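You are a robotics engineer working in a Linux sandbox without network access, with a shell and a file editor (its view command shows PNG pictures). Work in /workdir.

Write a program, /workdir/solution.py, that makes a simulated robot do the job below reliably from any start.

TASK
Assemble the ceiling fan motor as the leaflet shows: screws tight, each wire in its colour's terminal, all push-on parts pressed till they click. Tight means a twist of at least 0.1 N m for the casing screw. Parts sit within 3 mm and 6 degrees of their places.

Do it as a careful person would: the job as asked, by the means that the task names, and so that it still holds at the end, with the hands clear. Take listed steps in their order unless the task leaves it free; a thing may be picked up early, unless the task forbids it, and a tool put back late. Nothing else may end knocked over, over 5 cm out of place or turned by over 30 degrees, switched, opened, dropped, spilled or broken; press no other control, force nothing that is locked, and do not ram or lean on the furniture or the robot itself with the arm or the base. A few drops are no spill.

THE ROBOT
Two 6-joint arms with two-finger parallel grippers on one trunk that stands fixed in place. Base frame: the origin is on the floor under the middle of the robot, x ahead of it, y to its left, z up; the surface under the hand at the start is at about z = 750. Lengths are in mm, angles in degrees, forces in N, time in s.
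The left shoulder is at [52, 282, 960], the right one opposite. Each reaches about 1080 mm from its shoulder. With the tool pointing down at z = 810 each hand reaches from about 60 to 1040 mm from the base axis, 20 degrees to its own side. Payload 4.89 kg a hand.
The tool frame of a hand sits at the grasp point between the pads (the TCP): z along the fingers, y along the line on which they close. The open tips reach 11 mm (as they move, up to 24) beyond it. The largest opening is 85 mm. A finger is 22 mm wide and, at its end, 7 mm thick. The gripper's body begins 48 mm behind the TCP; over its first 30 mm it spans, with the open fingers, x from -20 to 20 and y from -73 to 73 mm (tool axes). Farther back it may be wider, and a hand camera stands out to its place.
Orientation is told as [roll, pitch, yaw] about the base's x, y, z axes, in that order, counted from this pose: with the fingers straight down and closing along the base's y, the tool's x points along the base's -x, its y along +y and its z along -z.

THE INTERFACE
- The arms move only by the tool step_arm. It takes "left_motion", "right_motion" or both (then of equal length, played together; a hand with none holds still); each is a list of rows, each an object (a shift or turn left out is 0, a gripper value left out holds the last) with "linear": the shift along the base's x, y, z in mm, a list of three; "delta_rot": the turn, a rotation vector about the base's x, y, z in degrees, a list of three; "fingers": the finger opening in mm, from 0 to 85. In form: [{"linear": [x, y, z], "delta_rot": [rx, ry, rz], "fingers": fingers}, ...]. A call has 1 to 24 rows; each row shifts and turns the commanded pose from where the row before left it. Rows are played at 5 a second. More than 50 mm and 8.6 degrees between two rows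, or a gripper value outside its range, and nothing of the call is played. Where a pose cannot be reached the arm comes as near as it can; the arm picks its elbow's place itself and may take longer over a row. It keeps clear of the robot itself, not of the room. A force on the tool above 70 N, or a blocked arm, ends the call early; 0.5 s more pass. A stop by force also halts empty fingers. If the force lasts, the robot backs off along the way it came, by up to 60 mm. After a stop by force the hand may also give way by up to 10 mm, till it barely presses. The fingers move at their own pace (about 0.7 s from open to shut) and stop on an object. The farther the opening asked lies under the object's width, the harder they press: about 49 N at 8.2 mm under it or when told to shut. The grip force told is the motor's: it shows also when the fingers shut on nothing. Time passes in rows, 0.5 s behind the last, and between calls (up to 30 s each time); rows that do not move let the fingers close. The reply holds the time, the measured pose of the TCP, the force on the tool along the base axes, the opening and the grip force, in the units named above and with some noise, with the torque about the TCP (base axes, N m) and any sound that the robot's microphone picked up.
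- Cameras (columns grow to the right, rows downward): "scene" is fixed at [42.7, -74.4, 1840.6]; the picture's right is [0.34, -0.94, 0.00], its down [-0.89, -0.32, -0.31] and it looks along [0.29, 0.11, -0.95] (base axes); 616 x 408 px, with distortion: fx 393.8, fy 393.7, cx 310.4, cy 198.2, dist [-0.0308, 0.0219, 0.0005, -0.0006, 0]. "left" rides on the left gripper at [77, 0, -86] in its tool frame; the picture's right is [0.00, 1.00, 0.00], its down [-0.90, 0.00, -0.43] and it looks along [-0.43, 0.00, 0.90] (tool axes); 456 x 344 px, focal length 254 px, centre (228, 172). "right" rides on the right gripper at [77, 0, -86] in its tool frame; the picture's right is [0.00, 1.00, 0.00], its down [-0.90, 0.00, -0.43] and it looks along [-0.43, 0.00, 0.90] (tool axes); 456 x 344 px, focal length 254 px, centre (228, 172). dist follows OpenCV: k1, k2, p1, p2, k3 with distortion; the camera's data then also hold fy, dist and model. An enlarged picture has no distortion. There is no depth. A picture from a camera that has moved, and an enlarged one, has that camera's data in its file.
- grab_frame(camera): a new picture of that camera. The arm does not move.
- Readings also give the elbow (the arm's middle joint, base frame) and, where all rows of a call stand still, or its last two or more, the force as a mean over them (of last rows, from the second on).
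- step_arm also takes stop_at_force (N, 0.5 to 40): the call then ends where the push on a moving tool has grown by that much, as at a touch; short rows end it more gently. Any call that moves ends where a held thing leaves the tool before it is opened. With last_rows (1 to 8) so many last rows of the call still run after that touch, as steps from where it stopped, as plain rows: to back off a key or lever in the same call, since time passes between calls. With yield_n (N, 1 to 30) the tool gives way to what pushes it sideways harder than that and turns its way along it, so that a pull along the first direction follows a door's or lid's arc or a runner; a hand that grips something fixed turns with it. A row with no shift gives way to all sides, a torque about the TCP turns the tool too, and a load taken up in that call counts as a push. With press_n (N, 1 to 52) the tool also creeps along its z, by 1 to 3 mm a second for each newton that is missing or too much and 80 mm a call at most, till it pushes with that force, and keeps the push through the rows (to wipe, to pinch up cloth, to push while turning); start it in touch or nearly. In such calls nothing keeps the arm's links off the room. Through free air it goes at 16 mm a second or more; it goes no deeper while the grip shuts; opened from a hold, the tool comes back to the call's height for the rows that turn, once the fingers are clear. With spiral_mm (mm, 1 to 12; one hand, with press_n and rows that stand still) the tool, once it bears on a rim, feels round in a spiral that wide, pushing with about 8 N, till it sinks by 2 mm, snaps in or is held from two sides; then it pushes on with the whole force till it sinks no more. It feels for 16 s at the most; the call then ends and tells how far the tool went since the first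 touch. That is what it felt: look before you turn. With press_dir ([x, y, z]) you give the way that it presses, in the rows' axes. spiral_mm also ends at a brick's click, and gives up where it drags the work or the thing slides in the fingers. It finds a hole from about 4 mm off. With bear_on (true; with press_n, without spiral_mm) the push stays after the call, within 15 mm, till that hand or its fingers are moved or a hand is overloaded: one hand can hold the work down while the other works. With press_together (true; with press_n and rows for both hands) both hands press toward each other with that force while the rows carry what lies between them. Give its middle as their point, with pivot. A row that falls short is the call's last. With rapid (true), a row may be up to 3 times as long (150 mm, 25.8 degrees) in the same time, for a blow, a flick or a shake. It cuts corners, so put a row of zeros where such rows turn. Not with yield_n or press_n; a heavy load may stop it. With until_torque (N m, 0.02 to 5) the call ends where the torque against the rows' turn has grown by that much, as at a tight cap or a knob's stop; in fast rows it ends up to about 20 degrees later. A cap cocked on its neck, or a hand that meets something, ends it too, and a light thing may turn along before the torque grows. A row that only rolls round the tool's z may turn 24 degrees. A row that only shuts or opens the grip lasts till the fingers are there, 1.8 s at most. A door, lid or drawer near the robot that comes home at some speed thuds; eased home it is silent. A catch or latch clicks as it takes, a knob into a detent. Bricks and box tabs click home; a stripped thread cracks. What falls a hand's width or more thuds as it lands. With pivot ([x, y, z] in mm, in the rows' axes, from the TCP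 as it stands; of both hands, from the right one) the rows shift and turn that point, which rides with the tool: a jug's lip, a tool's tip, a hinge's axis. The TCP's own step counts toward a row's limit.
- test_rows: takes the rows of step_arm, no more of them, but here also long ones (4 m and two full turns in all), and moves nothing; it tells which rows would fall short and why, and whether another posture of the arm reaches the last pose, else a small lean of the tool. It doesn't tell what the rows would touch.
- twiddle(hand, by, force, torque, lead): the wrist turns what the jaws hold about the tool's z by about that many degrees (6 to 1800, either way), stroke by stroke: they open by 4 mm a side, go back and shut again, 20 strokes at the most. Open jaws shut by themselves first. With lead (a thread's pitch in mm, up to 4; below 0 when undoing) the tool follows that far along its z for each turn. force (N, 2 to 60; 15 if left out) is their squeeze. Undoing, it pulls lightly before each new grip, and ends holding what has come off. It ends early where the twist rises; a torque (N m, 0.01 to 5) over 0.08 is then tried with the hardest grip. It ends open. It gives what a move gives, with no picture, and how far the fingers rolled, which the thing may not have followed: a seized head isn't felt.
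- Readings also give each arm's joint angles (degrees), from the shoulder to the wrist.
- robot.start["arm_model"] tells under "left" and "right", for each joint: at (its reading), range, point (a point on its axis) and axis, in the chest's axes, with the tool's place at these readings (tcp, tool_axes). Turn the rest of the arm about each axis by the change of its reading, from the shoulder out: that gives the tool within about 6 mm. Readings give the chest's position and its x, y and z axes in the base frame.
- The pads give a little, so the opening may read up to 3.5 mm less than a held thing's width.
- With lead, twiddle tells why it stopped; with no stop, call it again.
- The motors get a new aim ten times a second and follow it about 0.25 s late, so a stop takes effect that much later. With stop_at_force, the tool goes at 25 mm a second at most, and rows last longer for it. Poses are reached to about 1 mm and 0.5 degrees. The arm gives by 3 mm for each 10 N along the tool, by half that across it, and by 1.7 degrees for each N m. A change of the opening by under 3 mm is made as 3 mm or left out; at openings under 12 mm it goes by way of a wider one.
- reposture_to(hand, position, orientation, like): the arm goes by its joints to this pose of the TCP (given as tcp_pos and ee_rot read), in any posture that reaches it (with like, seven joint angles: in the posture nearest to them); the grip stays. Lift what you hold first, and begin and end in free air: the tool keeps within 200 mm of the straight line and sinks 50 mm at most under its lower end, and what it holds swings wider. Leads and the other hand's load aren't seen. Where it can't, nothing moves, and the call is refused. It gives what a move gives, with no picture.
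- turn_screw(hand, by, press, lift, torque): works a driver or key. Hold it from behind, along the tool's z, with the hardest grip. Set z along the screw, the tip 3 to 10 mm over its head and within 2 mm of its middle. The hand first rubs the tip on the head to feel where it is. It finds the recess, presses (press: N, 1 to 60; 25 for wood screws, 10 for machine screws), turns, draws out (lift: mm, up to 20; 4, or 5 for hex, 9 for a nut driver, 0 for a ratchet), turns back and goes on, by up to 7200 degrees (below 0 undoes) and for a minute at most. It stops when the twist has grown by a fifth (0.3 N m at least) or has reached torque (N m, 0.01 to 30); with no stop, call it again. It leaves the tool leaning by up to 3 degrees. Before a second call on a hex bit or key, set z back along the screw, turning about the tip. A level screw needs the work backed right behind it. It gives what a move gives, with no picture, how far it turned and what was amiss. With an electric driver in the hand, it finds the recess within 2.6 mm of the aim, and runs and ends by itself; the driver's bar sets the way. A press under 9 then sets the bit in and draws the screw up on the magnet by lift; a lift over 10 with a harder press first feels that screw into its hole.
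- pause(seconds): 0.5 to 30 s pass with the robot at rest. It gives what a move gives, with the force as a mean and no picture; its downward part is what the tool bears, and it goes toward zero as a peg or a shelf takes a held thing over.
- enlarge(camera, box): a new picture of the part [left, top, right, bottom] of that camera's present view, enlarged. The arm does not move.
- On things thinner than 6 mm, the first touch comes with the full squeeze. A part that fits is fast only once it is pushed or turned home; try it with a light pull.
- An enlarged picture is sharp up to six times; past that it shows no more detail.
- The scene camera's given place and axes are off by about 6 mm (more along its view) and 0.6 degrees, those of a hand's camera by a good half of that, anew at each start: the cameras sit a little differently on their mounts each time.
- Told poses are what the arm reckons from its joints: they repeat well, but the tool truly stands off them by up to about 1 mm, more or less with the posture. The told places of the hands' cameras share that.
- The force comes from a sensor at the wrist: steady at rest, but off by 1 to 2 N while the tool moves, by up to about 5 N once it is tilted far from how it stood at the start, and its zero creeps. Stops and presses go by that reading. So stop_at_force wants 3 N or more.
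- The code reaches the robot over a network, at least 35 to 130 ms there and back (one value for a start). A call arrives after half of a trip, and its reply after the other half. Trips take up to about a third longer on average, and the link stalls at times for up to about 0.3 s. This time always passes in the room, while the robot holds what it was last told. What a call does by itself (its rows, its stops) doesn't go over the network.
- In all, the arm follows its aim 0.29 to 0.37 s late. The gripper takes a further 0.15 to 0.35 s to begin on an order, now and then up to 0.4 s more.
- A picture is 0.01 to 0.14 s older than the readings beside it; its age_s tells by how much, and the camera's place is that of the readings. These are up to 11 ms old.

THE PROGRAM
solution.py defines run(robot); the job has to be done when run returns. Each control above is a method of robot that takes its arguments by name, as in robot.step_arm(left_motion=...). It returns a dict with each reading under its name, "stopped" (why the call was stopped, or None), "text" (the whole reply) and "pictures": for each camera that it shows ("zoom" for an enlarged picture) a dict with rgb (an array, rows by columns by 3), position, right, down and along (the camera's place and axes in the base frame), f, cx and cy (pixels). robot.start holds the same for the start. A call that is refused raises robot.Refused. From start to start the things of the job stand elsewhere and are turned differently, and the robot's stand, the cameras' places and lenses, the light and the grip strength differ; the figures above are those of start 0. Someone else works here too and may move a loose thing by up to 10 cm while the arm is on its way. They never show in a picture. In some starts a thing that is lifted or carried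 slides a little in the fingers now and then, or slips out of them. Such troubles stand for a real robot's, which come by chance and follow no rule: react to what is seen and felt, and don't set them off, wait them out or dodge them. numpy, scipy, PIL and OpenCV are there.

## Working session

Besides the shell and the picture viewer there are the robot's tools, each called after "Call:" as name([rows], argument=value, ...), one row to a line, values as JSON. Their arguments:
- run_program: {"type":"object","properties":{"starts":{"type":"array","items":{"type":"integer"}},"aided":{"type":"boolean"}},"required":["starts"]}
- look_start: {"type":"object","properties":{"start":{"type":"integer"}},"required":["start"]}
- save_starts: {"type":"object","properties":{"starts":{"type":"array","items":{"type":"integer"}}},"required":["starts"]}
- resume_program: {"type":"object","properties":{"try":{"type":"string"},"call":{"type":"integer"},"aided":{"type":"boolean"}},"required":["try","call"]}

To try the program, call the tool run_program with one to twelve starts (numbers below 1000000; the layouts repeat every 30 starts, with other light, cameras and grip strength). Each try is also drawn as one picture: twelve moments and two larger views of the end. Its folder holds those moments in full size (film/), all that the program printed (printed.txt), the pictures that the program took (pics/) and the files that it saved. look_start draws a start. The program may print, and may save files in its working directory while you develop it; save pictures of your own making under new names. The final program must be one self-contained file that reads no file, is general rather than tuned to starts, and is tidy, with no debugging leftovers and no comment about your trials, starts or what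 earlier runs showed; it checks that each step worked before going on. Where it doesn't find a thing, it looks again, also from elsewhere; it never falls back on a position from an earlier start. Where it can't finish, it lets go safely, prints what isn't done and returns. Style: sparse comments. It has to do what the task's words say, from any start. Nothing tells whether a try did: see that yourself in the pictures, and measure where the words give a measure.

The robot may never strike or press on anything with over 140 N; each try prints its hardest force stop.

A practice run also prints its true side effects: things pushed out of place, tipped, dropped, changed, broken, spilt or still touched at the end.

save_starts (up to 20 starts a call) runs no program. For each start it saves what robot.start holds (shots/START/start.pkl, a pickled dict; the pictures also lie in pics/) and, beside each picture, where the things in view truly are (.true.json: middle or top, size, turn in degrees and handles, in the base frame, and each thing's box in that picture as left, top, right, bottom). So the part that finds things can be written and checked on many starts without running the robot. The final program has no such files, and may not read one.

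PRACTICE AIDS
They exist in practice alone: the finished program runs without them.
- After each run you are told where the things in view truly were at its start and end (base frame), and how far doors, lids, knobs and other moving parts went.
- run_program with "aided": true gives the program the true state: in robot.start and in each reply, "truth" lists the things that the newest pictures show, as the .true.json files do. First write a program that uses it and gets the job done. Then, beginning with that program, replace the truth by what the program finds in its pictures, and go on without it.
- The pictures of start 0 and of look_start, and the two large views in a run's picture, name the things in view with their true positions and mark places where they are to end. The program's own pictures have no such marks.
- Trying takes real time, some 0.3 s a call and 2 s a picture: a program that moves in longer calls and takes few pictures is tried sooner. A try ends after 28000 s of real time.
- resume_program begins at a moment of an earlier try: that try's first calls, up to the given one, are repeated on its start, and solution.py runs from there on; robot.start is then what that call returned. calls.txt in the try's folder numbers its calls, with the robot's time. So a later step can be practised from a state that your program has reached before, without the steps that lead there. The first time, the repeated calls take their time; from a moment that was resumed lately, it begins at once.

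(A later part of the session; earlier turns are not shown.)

```bash
cd /workdir; cat dev/arm.py dev/setup.py dev/dbg.py dev/data.py dev/t5.py dev/util.py
```

```text
CAMERA_AT = vec(77, 0, -86)
CAMERA_LEAN = 25.55
CAMERA_AXES = np.array([[0, 1, 0], turn_y(-CAMERA_LEAN) @ [-1, 0, 0], turn_y(-CAMERA_LEAN) @ [0, 0, 1]]).T


class Trouble(Exception):
    """A step did not work out and may be tried again."""


class Stuck(Exception):
    """The job cannot go on."""


def tool(yaw=0.0, lean=0.0):
    """Tool axes; with lean > 0 the fingers point forward (along yaw) and the camera's side is low."""
    return turn_z(yaw) @ turn_y(-lean) @ DOWNWARD


def swing_and_yaw(axes):
    swing = turn_onto(-UP, axes[:, 2])
    return rotvec(swing), bearing(-(swing.T @ axes)[:, 0])


def tip_reach(opening):
    """How far the finger tips reach beyond the TCP."""
    return float(np.interp(opening, [0, 10, 22, 32, 42, 60, 72, 85], [24.1, 24.4, 24.1, 23.4, 22.4, 19.1, 15.8, 11]))


class Link:
    """The robot and its latest reply."""

    def __init__(self, robot):
        self.robot, self.reply = robot, robot.start

    def call(self, name, **arguments):
        self.reply = getattr(self.robot, name)(**arguments)
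        return self.reply


class Arm:
    def __init__(self, link, side):
        self.link, self.side = link, side
        self.sign = 1 if side == "left" else -1
        self.mount = np.zeros(6)
        self.aim = self.pose

    def reading(self, name):
        return self.link.reply[f"{self.side}_{name}"]

    @property
    def pose(self):
        turned = Rotation.from_euler("xyz", self.reading("ee_rot"), degrees=True).as_matrix()
        return Pose(self.reading("tcp_pos"), turned @ DOWNWARD)

    @property
    def force(self):
        return np.array(self.reading("force"), float)

    @property
    def opening(self):
        return float(self.reading("opening"))

    def play(self, rows, **options):
        """Plays rows and keeps track of the commanded pose."""
        reply = self.link.call("step_arm", **{f"{self.side}_motion": rows}, **options)
        for row in rows:
            self.aim = self.aim.nudged(np.append(row.get("linear", np.zeros(3)), row.get("delta_rot", np.zeros(3))))
        pose = self.pose
        if options or reply["stopped"]:
            way = sum(np.array(row.get("linear", np.zeros(3))) for row in rows)
            way = unit(way) if np.any(way) else pose.axis
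            self.aim.at += way * ((pose.at - self.aim.at) @ way)
        if np.linalg.norm(self.aim.at - pose.at) > 2 or np.linalg.norm(rotvec(self.aim.axes @ pose.axes.T)) > 1.5:
            self.aim = pose
        return reply

    def rows(self, goals, pace=45.0):
        """Rows through the goals; the wrist unwinds rather than taking the short way round."""
        rows, last = [], self.aim
        for goal in goals:
            (swing0, yaw0), (swing1, yaw1) = swing_and_yaw(last.axes), swing_and_yaw(goal.axes)
            angle = np.hypot(np.linalg.norm(swing1 - swing0), yaw1 - yaw0)
            angle += 0.5 * abs(yaw1 - yaw0) * np.radians(np.linalg.norm(swing1 - swing0))
            shift = goal.at - last.at
            count = int(np.ceil(max(np.linalg.norm(shift) / pace, angle / 8.2) - 1e-3))
            axes = last.axes
            for t in np.arange(1, count + 1) / max(count, 1):
                following = turn(swing0 + t * (swing1 - swing0)) @ tool(yaw0 + t * (yaw1 - yaw0))
                rows.append({"linear": (shift / count).tolist(), "delta_rot": rotvec(following @ axes.T).tolist()})
                axes = following
            last = goal
        return rows

    def move(self, *goals, pace=45.0, fingers=None, rest=0, **options):
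        """Moves through the goals; tells whether no call was stopped."""
        rows = self.rows(goals, pace) + [{} for _ in range(rest)] or [{}]
        if fingers is not None:
            rows[0]["fingers"] = float(fingers)
        return not any(self.play(rows[i:i + 24], **options)["stopped"] for i in range(0, len(rows), 24))

    def shifted(self, shift):
        return Pose(self.aim.at + shift, self.aim.axes)

    def reaches(self, *goals):
        rows, last = [], self.aim
        for goal in goals:
            (swing0, yaw0), (swing1, yaw1) = swing_and_yaw(last.axes), swing_and_yaw(goal.axes)
            halfway = Pose((last.at + goal.at) / 2, turn((swing0 + swing1) / 2) @ tool((yaw0 + yaw1) / 2))
            for step in (halfway, goal):
                rows.append({"linear": (step.at - last.at).tolist(), "delta_rot": rotvec(step.axes @ last.axes.T).tolist()})
                last = step
        return "short" not in self.link.robot.test_rows(**{f"{self.side}_motion": rows})["text"]

    def roll(self, degrees):
        count = int(np.ceil(abs(degrees) / 23))
        self.play([{"delta_rot": (-self.aim.axis * degrees / count).tolist()}] * count + [{}] * 2)

    def grip(self, opening):
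        self.play([{"fingers": float(opening)}])

    def touch(self, shift, force=5.0, pace=2.0):
        """Moves by shift until something is felt; tells whether it was."""
        return not self.move(self.shifted(shift), pace=pace, stop_at_force=force)

    def press(self, force, rows=5, **options):
        return self.play([{}] * rows, press_n=force, **options)

    def picture(self):
        return View(self.link.robot.grab_frame(camera=self.side)["pictures"][self.side], self.mount)

    def enlarged(self, middle, half_height):
        half = vec(456 / 344, 1) * np.clip(half_height, 24, 171)
        middle = np.clip(middle, half, vec(456, 344) - half)
        box = [float(v) for v in (*(middle - half), *(middle + half))]
        return View(self.link.robot.enlarge(camera=self.side, box=box)["pictures"]["zoom"], self.mount)

    def close_up(self, point, height):
        """An enlarged picture that covers height (mm) around the point."""
        local = turn(self.mount[3:]).T @ (CAMERA_AXES.T @ (self.pose.local(point) - CAMERA_AT) - self.mount[:3])
        distance = np.linalg.norm(local)
        return self.enlarged(vec(228, 172) + 253.5 * local[:2] / local[2], 127 * height * distance ** 0.5 / local[2] ** 1.5)


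def viewpoint(point, distance, yaw=0.0, lean=0.0, slant=CAMERA_LEAN):
    """The tool pose that shows the point from that distance, slant degrees off the tool's axis."""
    axes = tool(yaw, lean)
    return Pose(point - axes @ (CAMERA_AT + distance * turn_y(-slant) @ UP), axes)


TABLE_DROP = 12.0
SEAT_HEIGHT = 11.2
SEAT = rims((18.9, 0), (17.05, 0))
LOWER_CASING = rims((95.6, 20.3), (75.2, 4.4), (61.8, 1), (18.9, 0), (17.0, 0))


def bosses(eye):
    return np.vstack([rim(radius, 19.8, 20, at=89 * heading(angle)[:2]) for angle in (0, 120, 240) for radius in (7.0, 3.0)])


def find_casing(arm):
    """Roughly where the bearing seat of the lower casing is."""
    for x, y in ((470, 50), (470, 250), (470, -150), (620, 50), (340, 50)):
        arm.move(viewpoint(vec(x, y, 773), 430, lean=-15, slant=15), fingers=85, rest=1)
        view = arm.picture()
        seat, score = search(LOWER_CASING, Pose([x, y, 773]), view, 260, 2.0, depths=(-30, -15, 0, 15, 30))
        if score > 0.4:
            return seat.at
    raise Stuck("the lower casing is not to be seen")


def calibrate(arm, seat):
    """Finds the camera's true mount from views of the bearing seat; returns the seat as this arm reckons it."""
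    sightings = []

    def sight():
        view = arm.close_up(seat, 70)
        found, _ = search(SEAT, Pose(seat), view, 16, 0.35, depths=np.arange(-12, 13, 3.0))
        found, share = fit_pose(SEAT, found, [view], (3, 3, 6, 0.3, 0.3, 0.3), (0.7, 0.5, 0.4))
        if share > 0.6:
            sightings.append((view.told, (found.at - view.eye) @ view.axes))

    arm.move(Pose(seat + 200 * UP, tool()), Pose(seat + 65 * UP, tool()), fingers=85, rest=2)
    sight()
    for degrees in (110, -220):
        arm.roll(degrees)
        sight()
    arm.roll(110)
    for goal in (viewpoint(seat, 190, lean=28), viewpoint(seat, 300, slant=2), viewpoint(seat, 190, lean=-28, slant=5),
                 Pose(seat + [20, 80 * arm.sign, 80], tool())):
        arm.move(goal, rest=2)
        sight()

    def residuals(x):
        out = [x[3:6] / 3.5, x[6:] / 0.35]
        for (eye, axes), seen in sightings:
            miss = turn(x[6:]).T @ (axes.T @ (x[:3] - eye) - x[3:6]) - seen
            along = miss @ unit(seen)
            out += [(miss - along * unit(seen)) / 0.15, [along / 1.5]]
        return np.concatenate(out)

    if len(sightings) < 6:
        raise Trouble("too few clear views of the bearing seat")
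    solved = least_squares(residuals, np.append(seat, np.zeros(6)), loss="soft_l1", f_scale=1.5, x_scale=1.0)
    print("CAL", arm.side, solved.x.round(2), len(sightings), np.abs(solved.fun[6:]).reshape(-1, 4).max(1).round(1))  # DEV
    if np.sort(np.abs(solved.fun[6:]))[-5] > 3:
        raise Trouble("the views of the bearing seat disagree")
    arm.mount = solved.x[3:]
    return solved.x[:3]


import pickle, time
def show(a, tag=''):
    r=a.link.reply; h=a.side
    extra=[l[:200] for l in r['text'].split('\n') if not l.startswith(('left_','right_','left joints','right joints','chest','t:'))]
    print(f"{tag:12s} t{r['t']} p{r[h+'_tcp_pos']} r{r[h+'_ee_rot']} F{r[h+'_force']} T{r[h+'_ft_torque']} op{r[h+'_opening']}".replace(', ',','),*[e for e in extra if 'changed by as much' not in e], 'TOUCH' if 'changed by as much' in r['text'] else '')
class Spy:
    def __init__(s,robot): s.robot=robot; s.start=robot.start; s.Refused=robot.Refused; s.truth=[]; s.log=[]; s.tag=''; s.n=0
    def __getattr__(s,name):
        def f(**k):
            r=getattr(s.robot,name)(**k); s.n+=1
            if r.get('pictures'):
                s.truth=r.get('truth',[])
                for p in r['pictures'].values():
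                    q=dict(p); q['rgb']=cv2.imencode('.png',np.asarray(p['rgb']))[1]; q.update(tag=s.tag,truth=s.truth,cam=k.get('camera'),n=s.n); s.log.append(q)
            return r
        return f
import pickle,glob,cv2,sys
exec(open('/workdir/dev/util.py').read())
for f in ('core','parts'): exec(open(f'/workdir/dev/{f}.py').read())
def load(s):
    d=pickle.load(open(glob.glob(f'/workdir/runs/01[56]_start{s}/data.pkl')[0],'rb'))
    for p in d['log']: p['rgb']=cv2.imdecode(p['rgb'],1)
    d['view']=lambda p:View(p,d['mount'][p['cam']])
    d['tag']=lambda t:[p for p in d['log'] if t in p['tag']]
    return d
exec(open('/workdir/dev/data.py').read())
import time
cv2.setNumThreads(1)
NAME={'red bearing':'red-sealed','blue bearing':'blue-sealed','upper casing':'upper','screw':'casing screw','rubber cap':'shaft cap'}
def key(p): return NAME.get(p.name,p.name)
for s in map(int,sys.argv[1:]):
    d=load(s); views=[d['view'](p) for p in d['tag']('survey')]; board=Pose(d['seats']['left']-11*UP); barred=[(board.at+31*UP,96)]+[(board.point(*(106*heading(a)+k*heading(a+90)+12*UP)),9) for a in (60,180,300) for k in (-11,0,11)]; out=[]
    for part in PARTS:
        t0=time.time()
        tr=[vec(*t['centre']) for t in d['T'] if key(part) in t['name']]
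        if part is DRIVER: tr=[d['seats']['left']+[-35,-405,0]]
        ways=postures(part) if part in (SCREW,SPACER,CAPACITOR) else part.rests if part is DRIVER else postures(part)[:1]
        pl=spot(part,views+[d['view'](p) for p in d['tag']('find')] if part.extent>45 else views,board,barred)
        good=[(i,sc) for i,(p,sc) in enumerate(pl) if any(flat(p.at-q)<17 for q in tr)]
        bad=[(sc,(p.at-board.at)[:2].round(),round(p.tilt)) for i,(p,sc) in enumerate(pl) if not any(flat(p.at-q)<17 for q in tr)]
        out.append(f"{part.name} "+','.join(f'#{i} {sc:.2f}' for i,sc in good)+''.join(f' /{b[0]:.2f}{b[1]}{b[2]}' for b in bad[:4 if part is SCREW else 1])+f' {time.time()-t0:.0f}s')
        if pl and part is not SCREW: barred+=[(at,r) for at,r in outline(part,pl[0][0])]
    print(s,' | '.join(out),flush=True)
import glob,json,os,sys,numpy as np,cv2
from PIL import Image, ImageDraw
def pics(run):
    d=glob.glob(f'/workdir/runs/{int(run):03d}_*')[0]
    fs=sorted(glob.glob(d+'/pics/*.png'),key=lambda f:int(f.split('/')[-1].split('_')[0]))
    out={}
    for f in fs:
        j=f[:-4]+'.json'
        if not os.path.exists(j): continue
        p=json.load(open(j)); p['rgb']=np.array(Image.open(f).convert('RGB'))
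        n=f.split('/')[-1][:-4]
        out[n if n.startswith('000') else int(n.split('_')[0])]=p
    return out
def draw(view,edges=None,s=1,col=(0,255,0),text=None):
    im=cv2.resize(np.clip(view.rgb,0,255).astype(np.uint8),None,fx=s,fy=s,interpolation=cv2.INTER_CUBIC)
    if edges is not None:
        for u,v in view.project(np.asarray(edges)[:,:3]):
            x,y=int(round((u+.5)*s-.5)),int(round((v+.5)*s-.5))
            if 0<=x<im.shape[1]-1 and 0<=y<im.shape[0]-1: im[y:y+2,x:x+2]=col
    if text: cv2.putText(im,text,(3,12),0,0.42,(255,255,0),1)
    return im
def sheet(ims,cols,out='/workdir/m.png',s=1):
    ims=[np.clip(i,0,255).astype(np.uint8) for i in ims]
    ims=[np.dstack([i]*3) if i.ndim==2 else i for i in ims]
    w=max(i.shape[1] for i in ims);h=max(i.shape[0] for i in ims)
    M=np.zeros((h*((len(ims)+cols-1)//cols),w*cols,3),np.uint8)
    for k,i in enumerate(ims): M[(k//cols)*h:(k//cols)*h+i.shape[0],(k%cols)*w:(k%cols)*w+i.shape[1]]=i
    if s!=1: M=cv2.resize(M,None,fx=s,fy=s,interpolation=cv2.INTER_AREA)
    Image.fromarray(M).save(out)
np.set_printoptions(precision=2,suppress=True,linewidth=200)
```

```bash
cd /workdir; cat dev/e7.py; cat dev/geo.py | head -60; ls shots/0 shots/0/pics runs/016_start0 ; cat shots/0/pics/000_scene.true.json | head -120
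```

```text
def run(robot):
    robot=Spy(robot); k=Link(robot); L=Arm(k,'left'); R=Arm(k,'right'); T={}
    def note():
        for t in robot.truth:
            key=t['name'] if 'screw' not in t['name'] or 'driver' in t['name'] else (t['name'],round(t['centre'][0]/15),round(t['centre'][1]/15))
            T[key]=t
    R.move(Pose([480,-380,1180],tool()),fingers=85)
    robot.tag='find'; seat=find_casing(L); print('seat',seat); note()
    park=lambda a:a.move(Pose([a.aim.at[0],a.aim.at[1],max(a.aim.at[2],1000)],tool()),Pose([500,seat[1]+a.sign*380,1200],tool()))
    seats={}
    for a in (L,R):
        robot.tag='cal'; seat=seats[a.side]=calibrate(a,seat)
        C=seat-SEAT_HEIGHT*UP
        a.move(viewpoint(seat,260,slant=8),rest=2); robot.tag='lower'; a.close_up(seat,230); note()
        for x in (55,-150):
            a.move(viewpoint(C+[x,a.sign*220,0],380,lean=-14,slant=14),rest=1); robot.tag='survey'
            for u in (114,342):
                a.enlarged(vec(u,114),92); note()
        park(a)
    for key,t in sorted(T.items(),key=lambda kv:kv[1]['centre'][1]):
        n=t['name']
        if any(w in n for w in ('leaflet','board','lower')) or abs(t['centre'][1]-C[1])>500: continue
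        P=vec(*t['centre'][:2],t['foot_top_z'][1])
        a=L if P[1]>C[1] and flat(P-[60,420,0])>290 and P[1]<C[1]+410 or flat(P-[60,-420,0])<290 else R
        b=R if a is L else L
        if b.aim.at[2]<1190: park(b)
        size={'rotor':180,'upper':240,'stator':170,'holder':115,'driver':230,'wire':100,'capac':75}; size=next((v for w,v in size.items() if w in n),55)
        if 'stator' in n or 'wire' in n: P[2]=t['centre'][2]
        dist=max(175,size*1.25)
        A=viewpoint(P,dist,slant=3 if size<120 else 12); B=viewpoint(P,dist,slant=CAMERA_LEAN if size<120 else 30)
        hi=max(940,A.at[2]) if np.linalg.norm((a.aim.at-A.at)[:2])>150 else max(A.at[2],a.aim.at[2],930 if 'stator' in n or a.aim.at[2]>900 else 0)
        a.move(Pose([*a.aim.at[:2],max(hi,a.aim.at[2])],tool()),Pose([*A.at[:2],hi],tool()),A,rest=2)
        robot.tag=n+' A'; a.close_up(P,size); robot.log[-1]['P']=P
        a.move(B,rest=2); robot.tag=n+' B'; a.close_up(P,size); robot.log[-1]['P']=P
        if np.linalg.norm(a.pose.at-B.at)>3: print('short',n,a.side,a.pose.at,B.at)
    pickle.dump(dict(log=robot.log,mount={'left':L.mount,'right':R.mount},seats=seats,T=list(T.values())),open('data.pkl','wb'))
exec(open('/workdir/dev/data.py').read())
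D={s:load(s) for s in range(10)}
def pairs(name):
    for s,d in D.items():
        ps=d['tag'](name)
        for a,b in zip(ps[::2],ps[1::2]):
            va,vb=d['view'](a),d['view'](b)
            t=min((t for t in d['T'] if name in t['name']),key=lambda t:flat(vec(*t['centre'])-a['P']))
            if np.linalg.norm(va.eye-vb.eye)<30: continue
            yield s,t,[va,vb]
def rzmap(items,rs,zs,at=(0,0)):
    M=np.zeros((len(zs),len(rs)))
    for pose,views in items:
        for v in views:
            gx,gy=[cv2.Sobel(v.log,cv2.CV_32F,dx,1-dx,scale=.125) for dx in (1,0)]
            for i,z in enumerate(zs):
                e=np.vstack([rim(r,z,48,at=at) for r in rs]); px,n=trace(v,pose.edges(e))
                a,b=v.sample(gx,px),v.sample(gy,px)
                g=np.linalg.norm(a*n[:,:1]+b*n[:,1:],axis=1); h=np.linalg.norm(a*n[:,1:]-b*n[:,:1],axis=1)
                M[i]+=(np.sqrt(g)-np.sqrt(h)).reshape(len(rs),48).mean(1)
    return M/len(items)/2
def peaks(M,rs,zs,n=10):
    from scipy.ndimage import maximum_filter
    k=np.argwhere(M==maximum_filter(M,5)); k=sorted(k,key=lambda ij:-M[tuple(ij)])[:n]
    return [(round(float(rs[j]),2),round(float(zs[i]),1),round(float(M[i,j]),2)) for i,j in k]
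def tune(build,x0,items,spread,free=None,rounds=3,reach=0.5,verbose=True,prior=0.7):
    """items: [guess pose, views]; build(x)->shape. Joint least squares of x and poses."""
    x=np.array(x0,float); poses=[g for g,_ in items]; spread=np.array(spread,float)
    for it in range(rounds):
        sh=build(x); fits=[fit_pose(sh,p,v,spread,(3*reach,1.6*reach,reach) if it==0 else (reach,reach)) for p,(_,v) in zip(poses,items)]; poses=[f[0] for f in fits]
        n=len(x); H=np.eye(n)/prior**2; b=(x-x0)/prior**2
        for p,(g,views) in zip(poses,items):
            obs=[]
            for v in views:
                w=max(2,reach*v.scale(p.at)); obs.append((v,w,*nearest_edges(v,p.edges(sh(p.local(v.eye))),w)))
            def res(y):
                s=build(y[:n]); q=p.nudged(y[n:])
                return np.concatenate([((v.project(q.edges(s(p.local(v.eye)))[:,:3])-at)*nn).sum(1)/(.3*w) for v,w,at,nn,_ in obs])
            y=np.append(x,np.zeros(6)); r=res(y); J=np.stack([(res(y+.01*e)-r)/.01 for e in np.eye(n+6)],1)
            W=J.T*(.25*np.concatenate([o[-1] for o in obs])/(1+r**2)); A=W@J; c=W@r; A[n:,n:]+=np.diag(spread**-2.)
            K=A[:n,n:]@np.linalg.inv(A[n:,n:]); H+=A[:n,:n]-K@A[n:,:n]; b+=c[:n]-K@c[n:]
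        x=x-np.linalg.solve(H,b)
    d=np.array([[*(p.at-g.at),f[1]] for p,(g,_),f in zip(poses,items,fits)])
    if verbose: print('  x',x.round(2).tolist(),'\n  pose-truth',d.mean(0),'sd',d.std(0),'min share',d[:,3].min().round(2))
    return x,poses
def circ(x): return rims((x[0],0),*np.reshape(x[1:],(-1,2)))
def rect(v,plane,half,px,grid=5):
    half=np.broadcast_to(half,2); x,y=np.meshgrid(np.arange(-half[0],half[0],1/px),np.arange(half[1],-half[1],-1/px))
    im=v.sample(v.rgb,v.project(plane.at+x[...,None]*plane.axes[:,0]+y[...,None]*plane.axes[:,1]))
    im=np.clip(255*(im/np.percentile(im,99.5))**.8,0,255).astype(np.uint8).copy()
    for gx in np.arange(-(half[0]//grid)*grid,half[0],grid):
        for gy in np.arange(-(half[1]//grid)*grid,half[1],grid):
            cv2.circle(im,(int(round((gx+half[0])*px)),int(round((half[1]-gy)*px))),2 if gx==0 or gy==0 else 1,(0,255,0) if gx*gy==0 else (255,0,255),-1)
    return im
def frozen(build):
    """tune() needs a constant number of edge points: finite differences via nearest points"""
    return build
def tune2(build,x0,items,spread,rounds=3,reach=.4,prior=.7,h=.02):
    from scipy.spatial import cKDTree
    x=np.array(x0,float); poses=[g for g,_ in items]; spread=np.array(spread,float); n=len(x)
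runs/016_start0:
calls.txt
data.pkl
film
film.png
pics
printed.txt
solution.py

shots/0:
pics
start.pkl

shots/0/pics:
000_left.json
000_left.png
000_left.true.json
000_right.json
000_right.png
000_right.true.json
000_scene.json
000_scene.png
000_scene.true.json
{"time_s": 0.0, "things": [{"name": "fan rotor", "centre": [524.0, -105.0, 773.0], "size": [148.0, 148.0, 21.0], "yaw": -90.0, "tilt": 0, "foot_top_z": [762.0, 783.0], "box": [351, 144, 402, 193]}, {"name": "wound stator", "centre": [339.0, -105.0, 828.0], "size": [122.0, 122.0, 121.0], "yaw": -177.0, "tilt": 0, "foot_top_z": [768.0, 889.0], "box": [335, 202, 381, 247]}, {"name": "brass spacer", "centre": [264.0, 418.0, 770.0], "size": [24.0, 22.0, 17.0], "yaw": 114.0, "tilt": 0, "foot_top_z": [762.0, 779.0], "box": [172, 185, 182, 194]}, {"name": "upper fan casing", "centre": [512.0, 459.0, 784.0], "size": [203.0, 203.0, 43.0], "yaw": 163.0, "tilt": 0, "foot_top_z": [762.0, 805.0], "box": [168, 87, 234, 145]}, {"name": "stop collar", "centre": [314.0, 260.0, 775.0], "size": [26.0, 25.0, 10.0], "yaw": -90.0, "tilt": 0, "foot_top_z": [770.0, 780.0], "box": [229, 187, 239, 196]}, {"name": "red-sealed bearing", "centre": [314.0, 455.0, 775.0], "size": [32.0, 32.0, 10.0], "yaw": -90.0, "tilt": 0, "foot_top_z": [770.0, 780.0], "box": [167, 164, 179, 176]}, {"name": "blue-sealed bearing", "centre": [314.0, 385.0, 775.0], "size": [35.0, 35.0, 11.0], "yaw": -90.0, "tilt": 0, "foot_top_z": [770.0, 781.0], "box": [188, 171, 201, 183]}, {"name": "casing screw", "centre": [489.0, 263.0, 766.0], "size": [11.0, 11.0, 20.0], "yaw": -8.0, "tilt": 79, "foot_top_z": [759.0, 773.0]}, {"name": "nylon terminal holder", "centre": [280.0, 50.0, 771.0], "size": [88.0, 48.0, 18.0], "yaw": -142.0, "tilt": 0, "foot_top_z": [762.0, 780.0],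 "box": [290, 211, 311, 244]}, {"name": "running capacitor", "centre": [295.0, -254.0, 775.0], "size": [27.0, 27.0, 46.0], "yaw": -116.0, "tilt": 90, "foot_top_z": [762.0, 789.0], "box": [395, 249, 414, 267]}, {"name": "red wire tail", "centre": [474.0, -220.0, 798.0], "size": [8.0, 8.0, 67.0], "yaw": -90.0, "tilt": 0, "foot_top_z": [765.0, 832.0]}, {"name": "black wire tail", "centre": [429.0, -220.0, 798.0], "size": [8.0, 8.0, 67.0], "yaw": -90.0, "tilt": 0, "foot_top_z": [765.0, 832.0]}, {"name": "rubber shaft cap", "centre": [601.0, -279.0, 770.0], "size": [24.0, 24.0, 17.0], "yaw": 44.0, "tilt": 0, "foot_top_z": [762.0, 779.0], "box": [435, 160, 445, 169]}, {"name": "fan leaflet", "centre": [788.0, 123.0, 883.0], "size": [420.0, 193.0, 265.0], "yaw": -80.0, "tilt": 0, "foot_top_z": [750.0, 1015.0], "box": [263, -8, 419, 112]}, {"name": "lower fan casing", "centre": [464.0, 110.0, 777.0], "size": [192.0, 192.0, 31.0], "yaw": -90.0, "tilt": 0, "foot_top_z": [762.0, 793.0], "box": [268, 131, 334, 193]}, {"name": "fan job board", "centre": [444.0, 110.0, 763.0], "size": [880.0, 370.0, 26.0], "yaw": -90.0, "tilt": 0, "foot_top_z": [750.0, 776.0], "box": [151, 77, 458, 281]}]}
```

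View /workdir/start0/pics/000_scene.png

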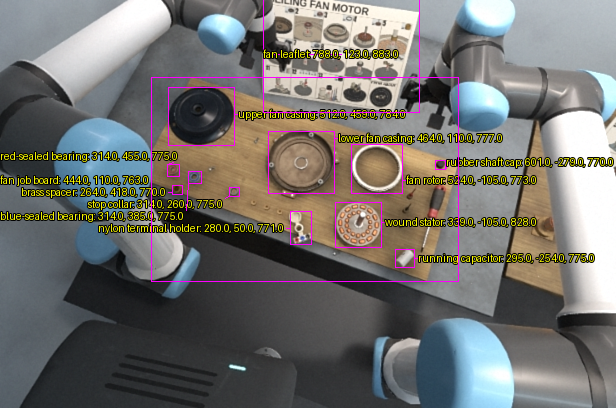

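```bash
cd /workdir; for r in 002_start0 003_start7 004_start7; do echo $r; ls runs/$r/pics | grep png | tr '\n' ' '; echo; done; cat zm.py; cat dev/e1.py
```

```text
002_start0
000_left.png 000_right.png 000_scene.png 001_zoom.png 002_zoom.png 003_zoom.png 004_zoom.png 005_zoom.png 006_zoom.png 007_zoom.png 
003_start7
000_left.png 000_right.png 000_scene.png 002_scene.png 003_zoom.png 004_zoom.png 005_zoom.png 006_zoom.png 007_zoom.png 008_zoom.png 009_zoom.png 010_zoom.png 011_zoom.png 
004_start7
000_left.png 000_right.png 000_scene.png 002_zoom.png 003_zoom.png 004_zoom.png 005_zoom.png 006_zoom.png 007_zoom.png 
import sys,glob
from PIL import Image, ImageDraw
# zm.py run first last cols scale [rot]
run=glob.glob(f'runs/{int(sys.argv[1]):03d}_*')[0]
fs=sorted(f for f in glob.glob(run+'/pics/*.png') if not f.split('/')[-1].startswith('000'))
fs=sorted(fs,key=lambda f:int(f.split('/')[-1].split('_')[0]))
print(len(fs))
fs=fs[int(sys.argv[2]):int(sys.argv[3])]
cols=int(sys.argv[4]);sc=float(sys.argv[5]);rot=len(sys.argv)>6
ims=[Image.open(f).convert('RGB') for f in fs]
ims=[i.resize((int(i.width*sc),int(i.height*sc)),Image.LANCZOS).rotate(180 if rot else 0) for i in ims]
w=max(i.width for i in ims);h=max(i.height for i in ims)
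M=Image.new('RGB',(w*cols,h*((len(ims)+cols-1)//cols)))
for k,i in enumerate(ims):
    ImageDraw.Draw(i).text((3,3),fs[k].split('/')[-1],fill=(255,255,0)); M.paste(i,((k%cols)*w,(k//cols)*h))
M.save('m.png')
def run(robot):
    b=B(robot)
    C=np.array([464.,110,0])
    b.go('right',[400,-450,1050])
    L=[((0,0,780),260,220),((0,0,775),200,60),((48,349,785),260,220),((-150,345,775),190,50),((-150,275,775),190,50),((-150,150,775),190,50),((-200,308,770),190,50),((25,153,766),190,35),((-184,-60,771),190,90),((-175,35,768),190,80)]
    for pt,d,sz in L:
        for tilt in (0,55):
            b.look('left',C+pt,d,0,tilt); b.show('left')
            b.zoom('left',C+pt,sz)
    b.go('left',[400,450,1050],R0)
    L=[((60,-215,773),260,160),((-125,-215,828),260,150),((-35,-330,798),220,110),((137,-389,770),190,50),((-169,-364,775),190,60),((-35,-405,777),260,200)]
    for pt,d,sz in L:
        for tilt in (0,55):
            b.look('right',C+pt,d,0 if tilt==0 else 50,tilt); b.show('right')
            b.zoom('right',C+pt,sz)
```

```bash
cd /workdir; python3 zm.py 4 0 6 3 1.0
```

```text
6
```

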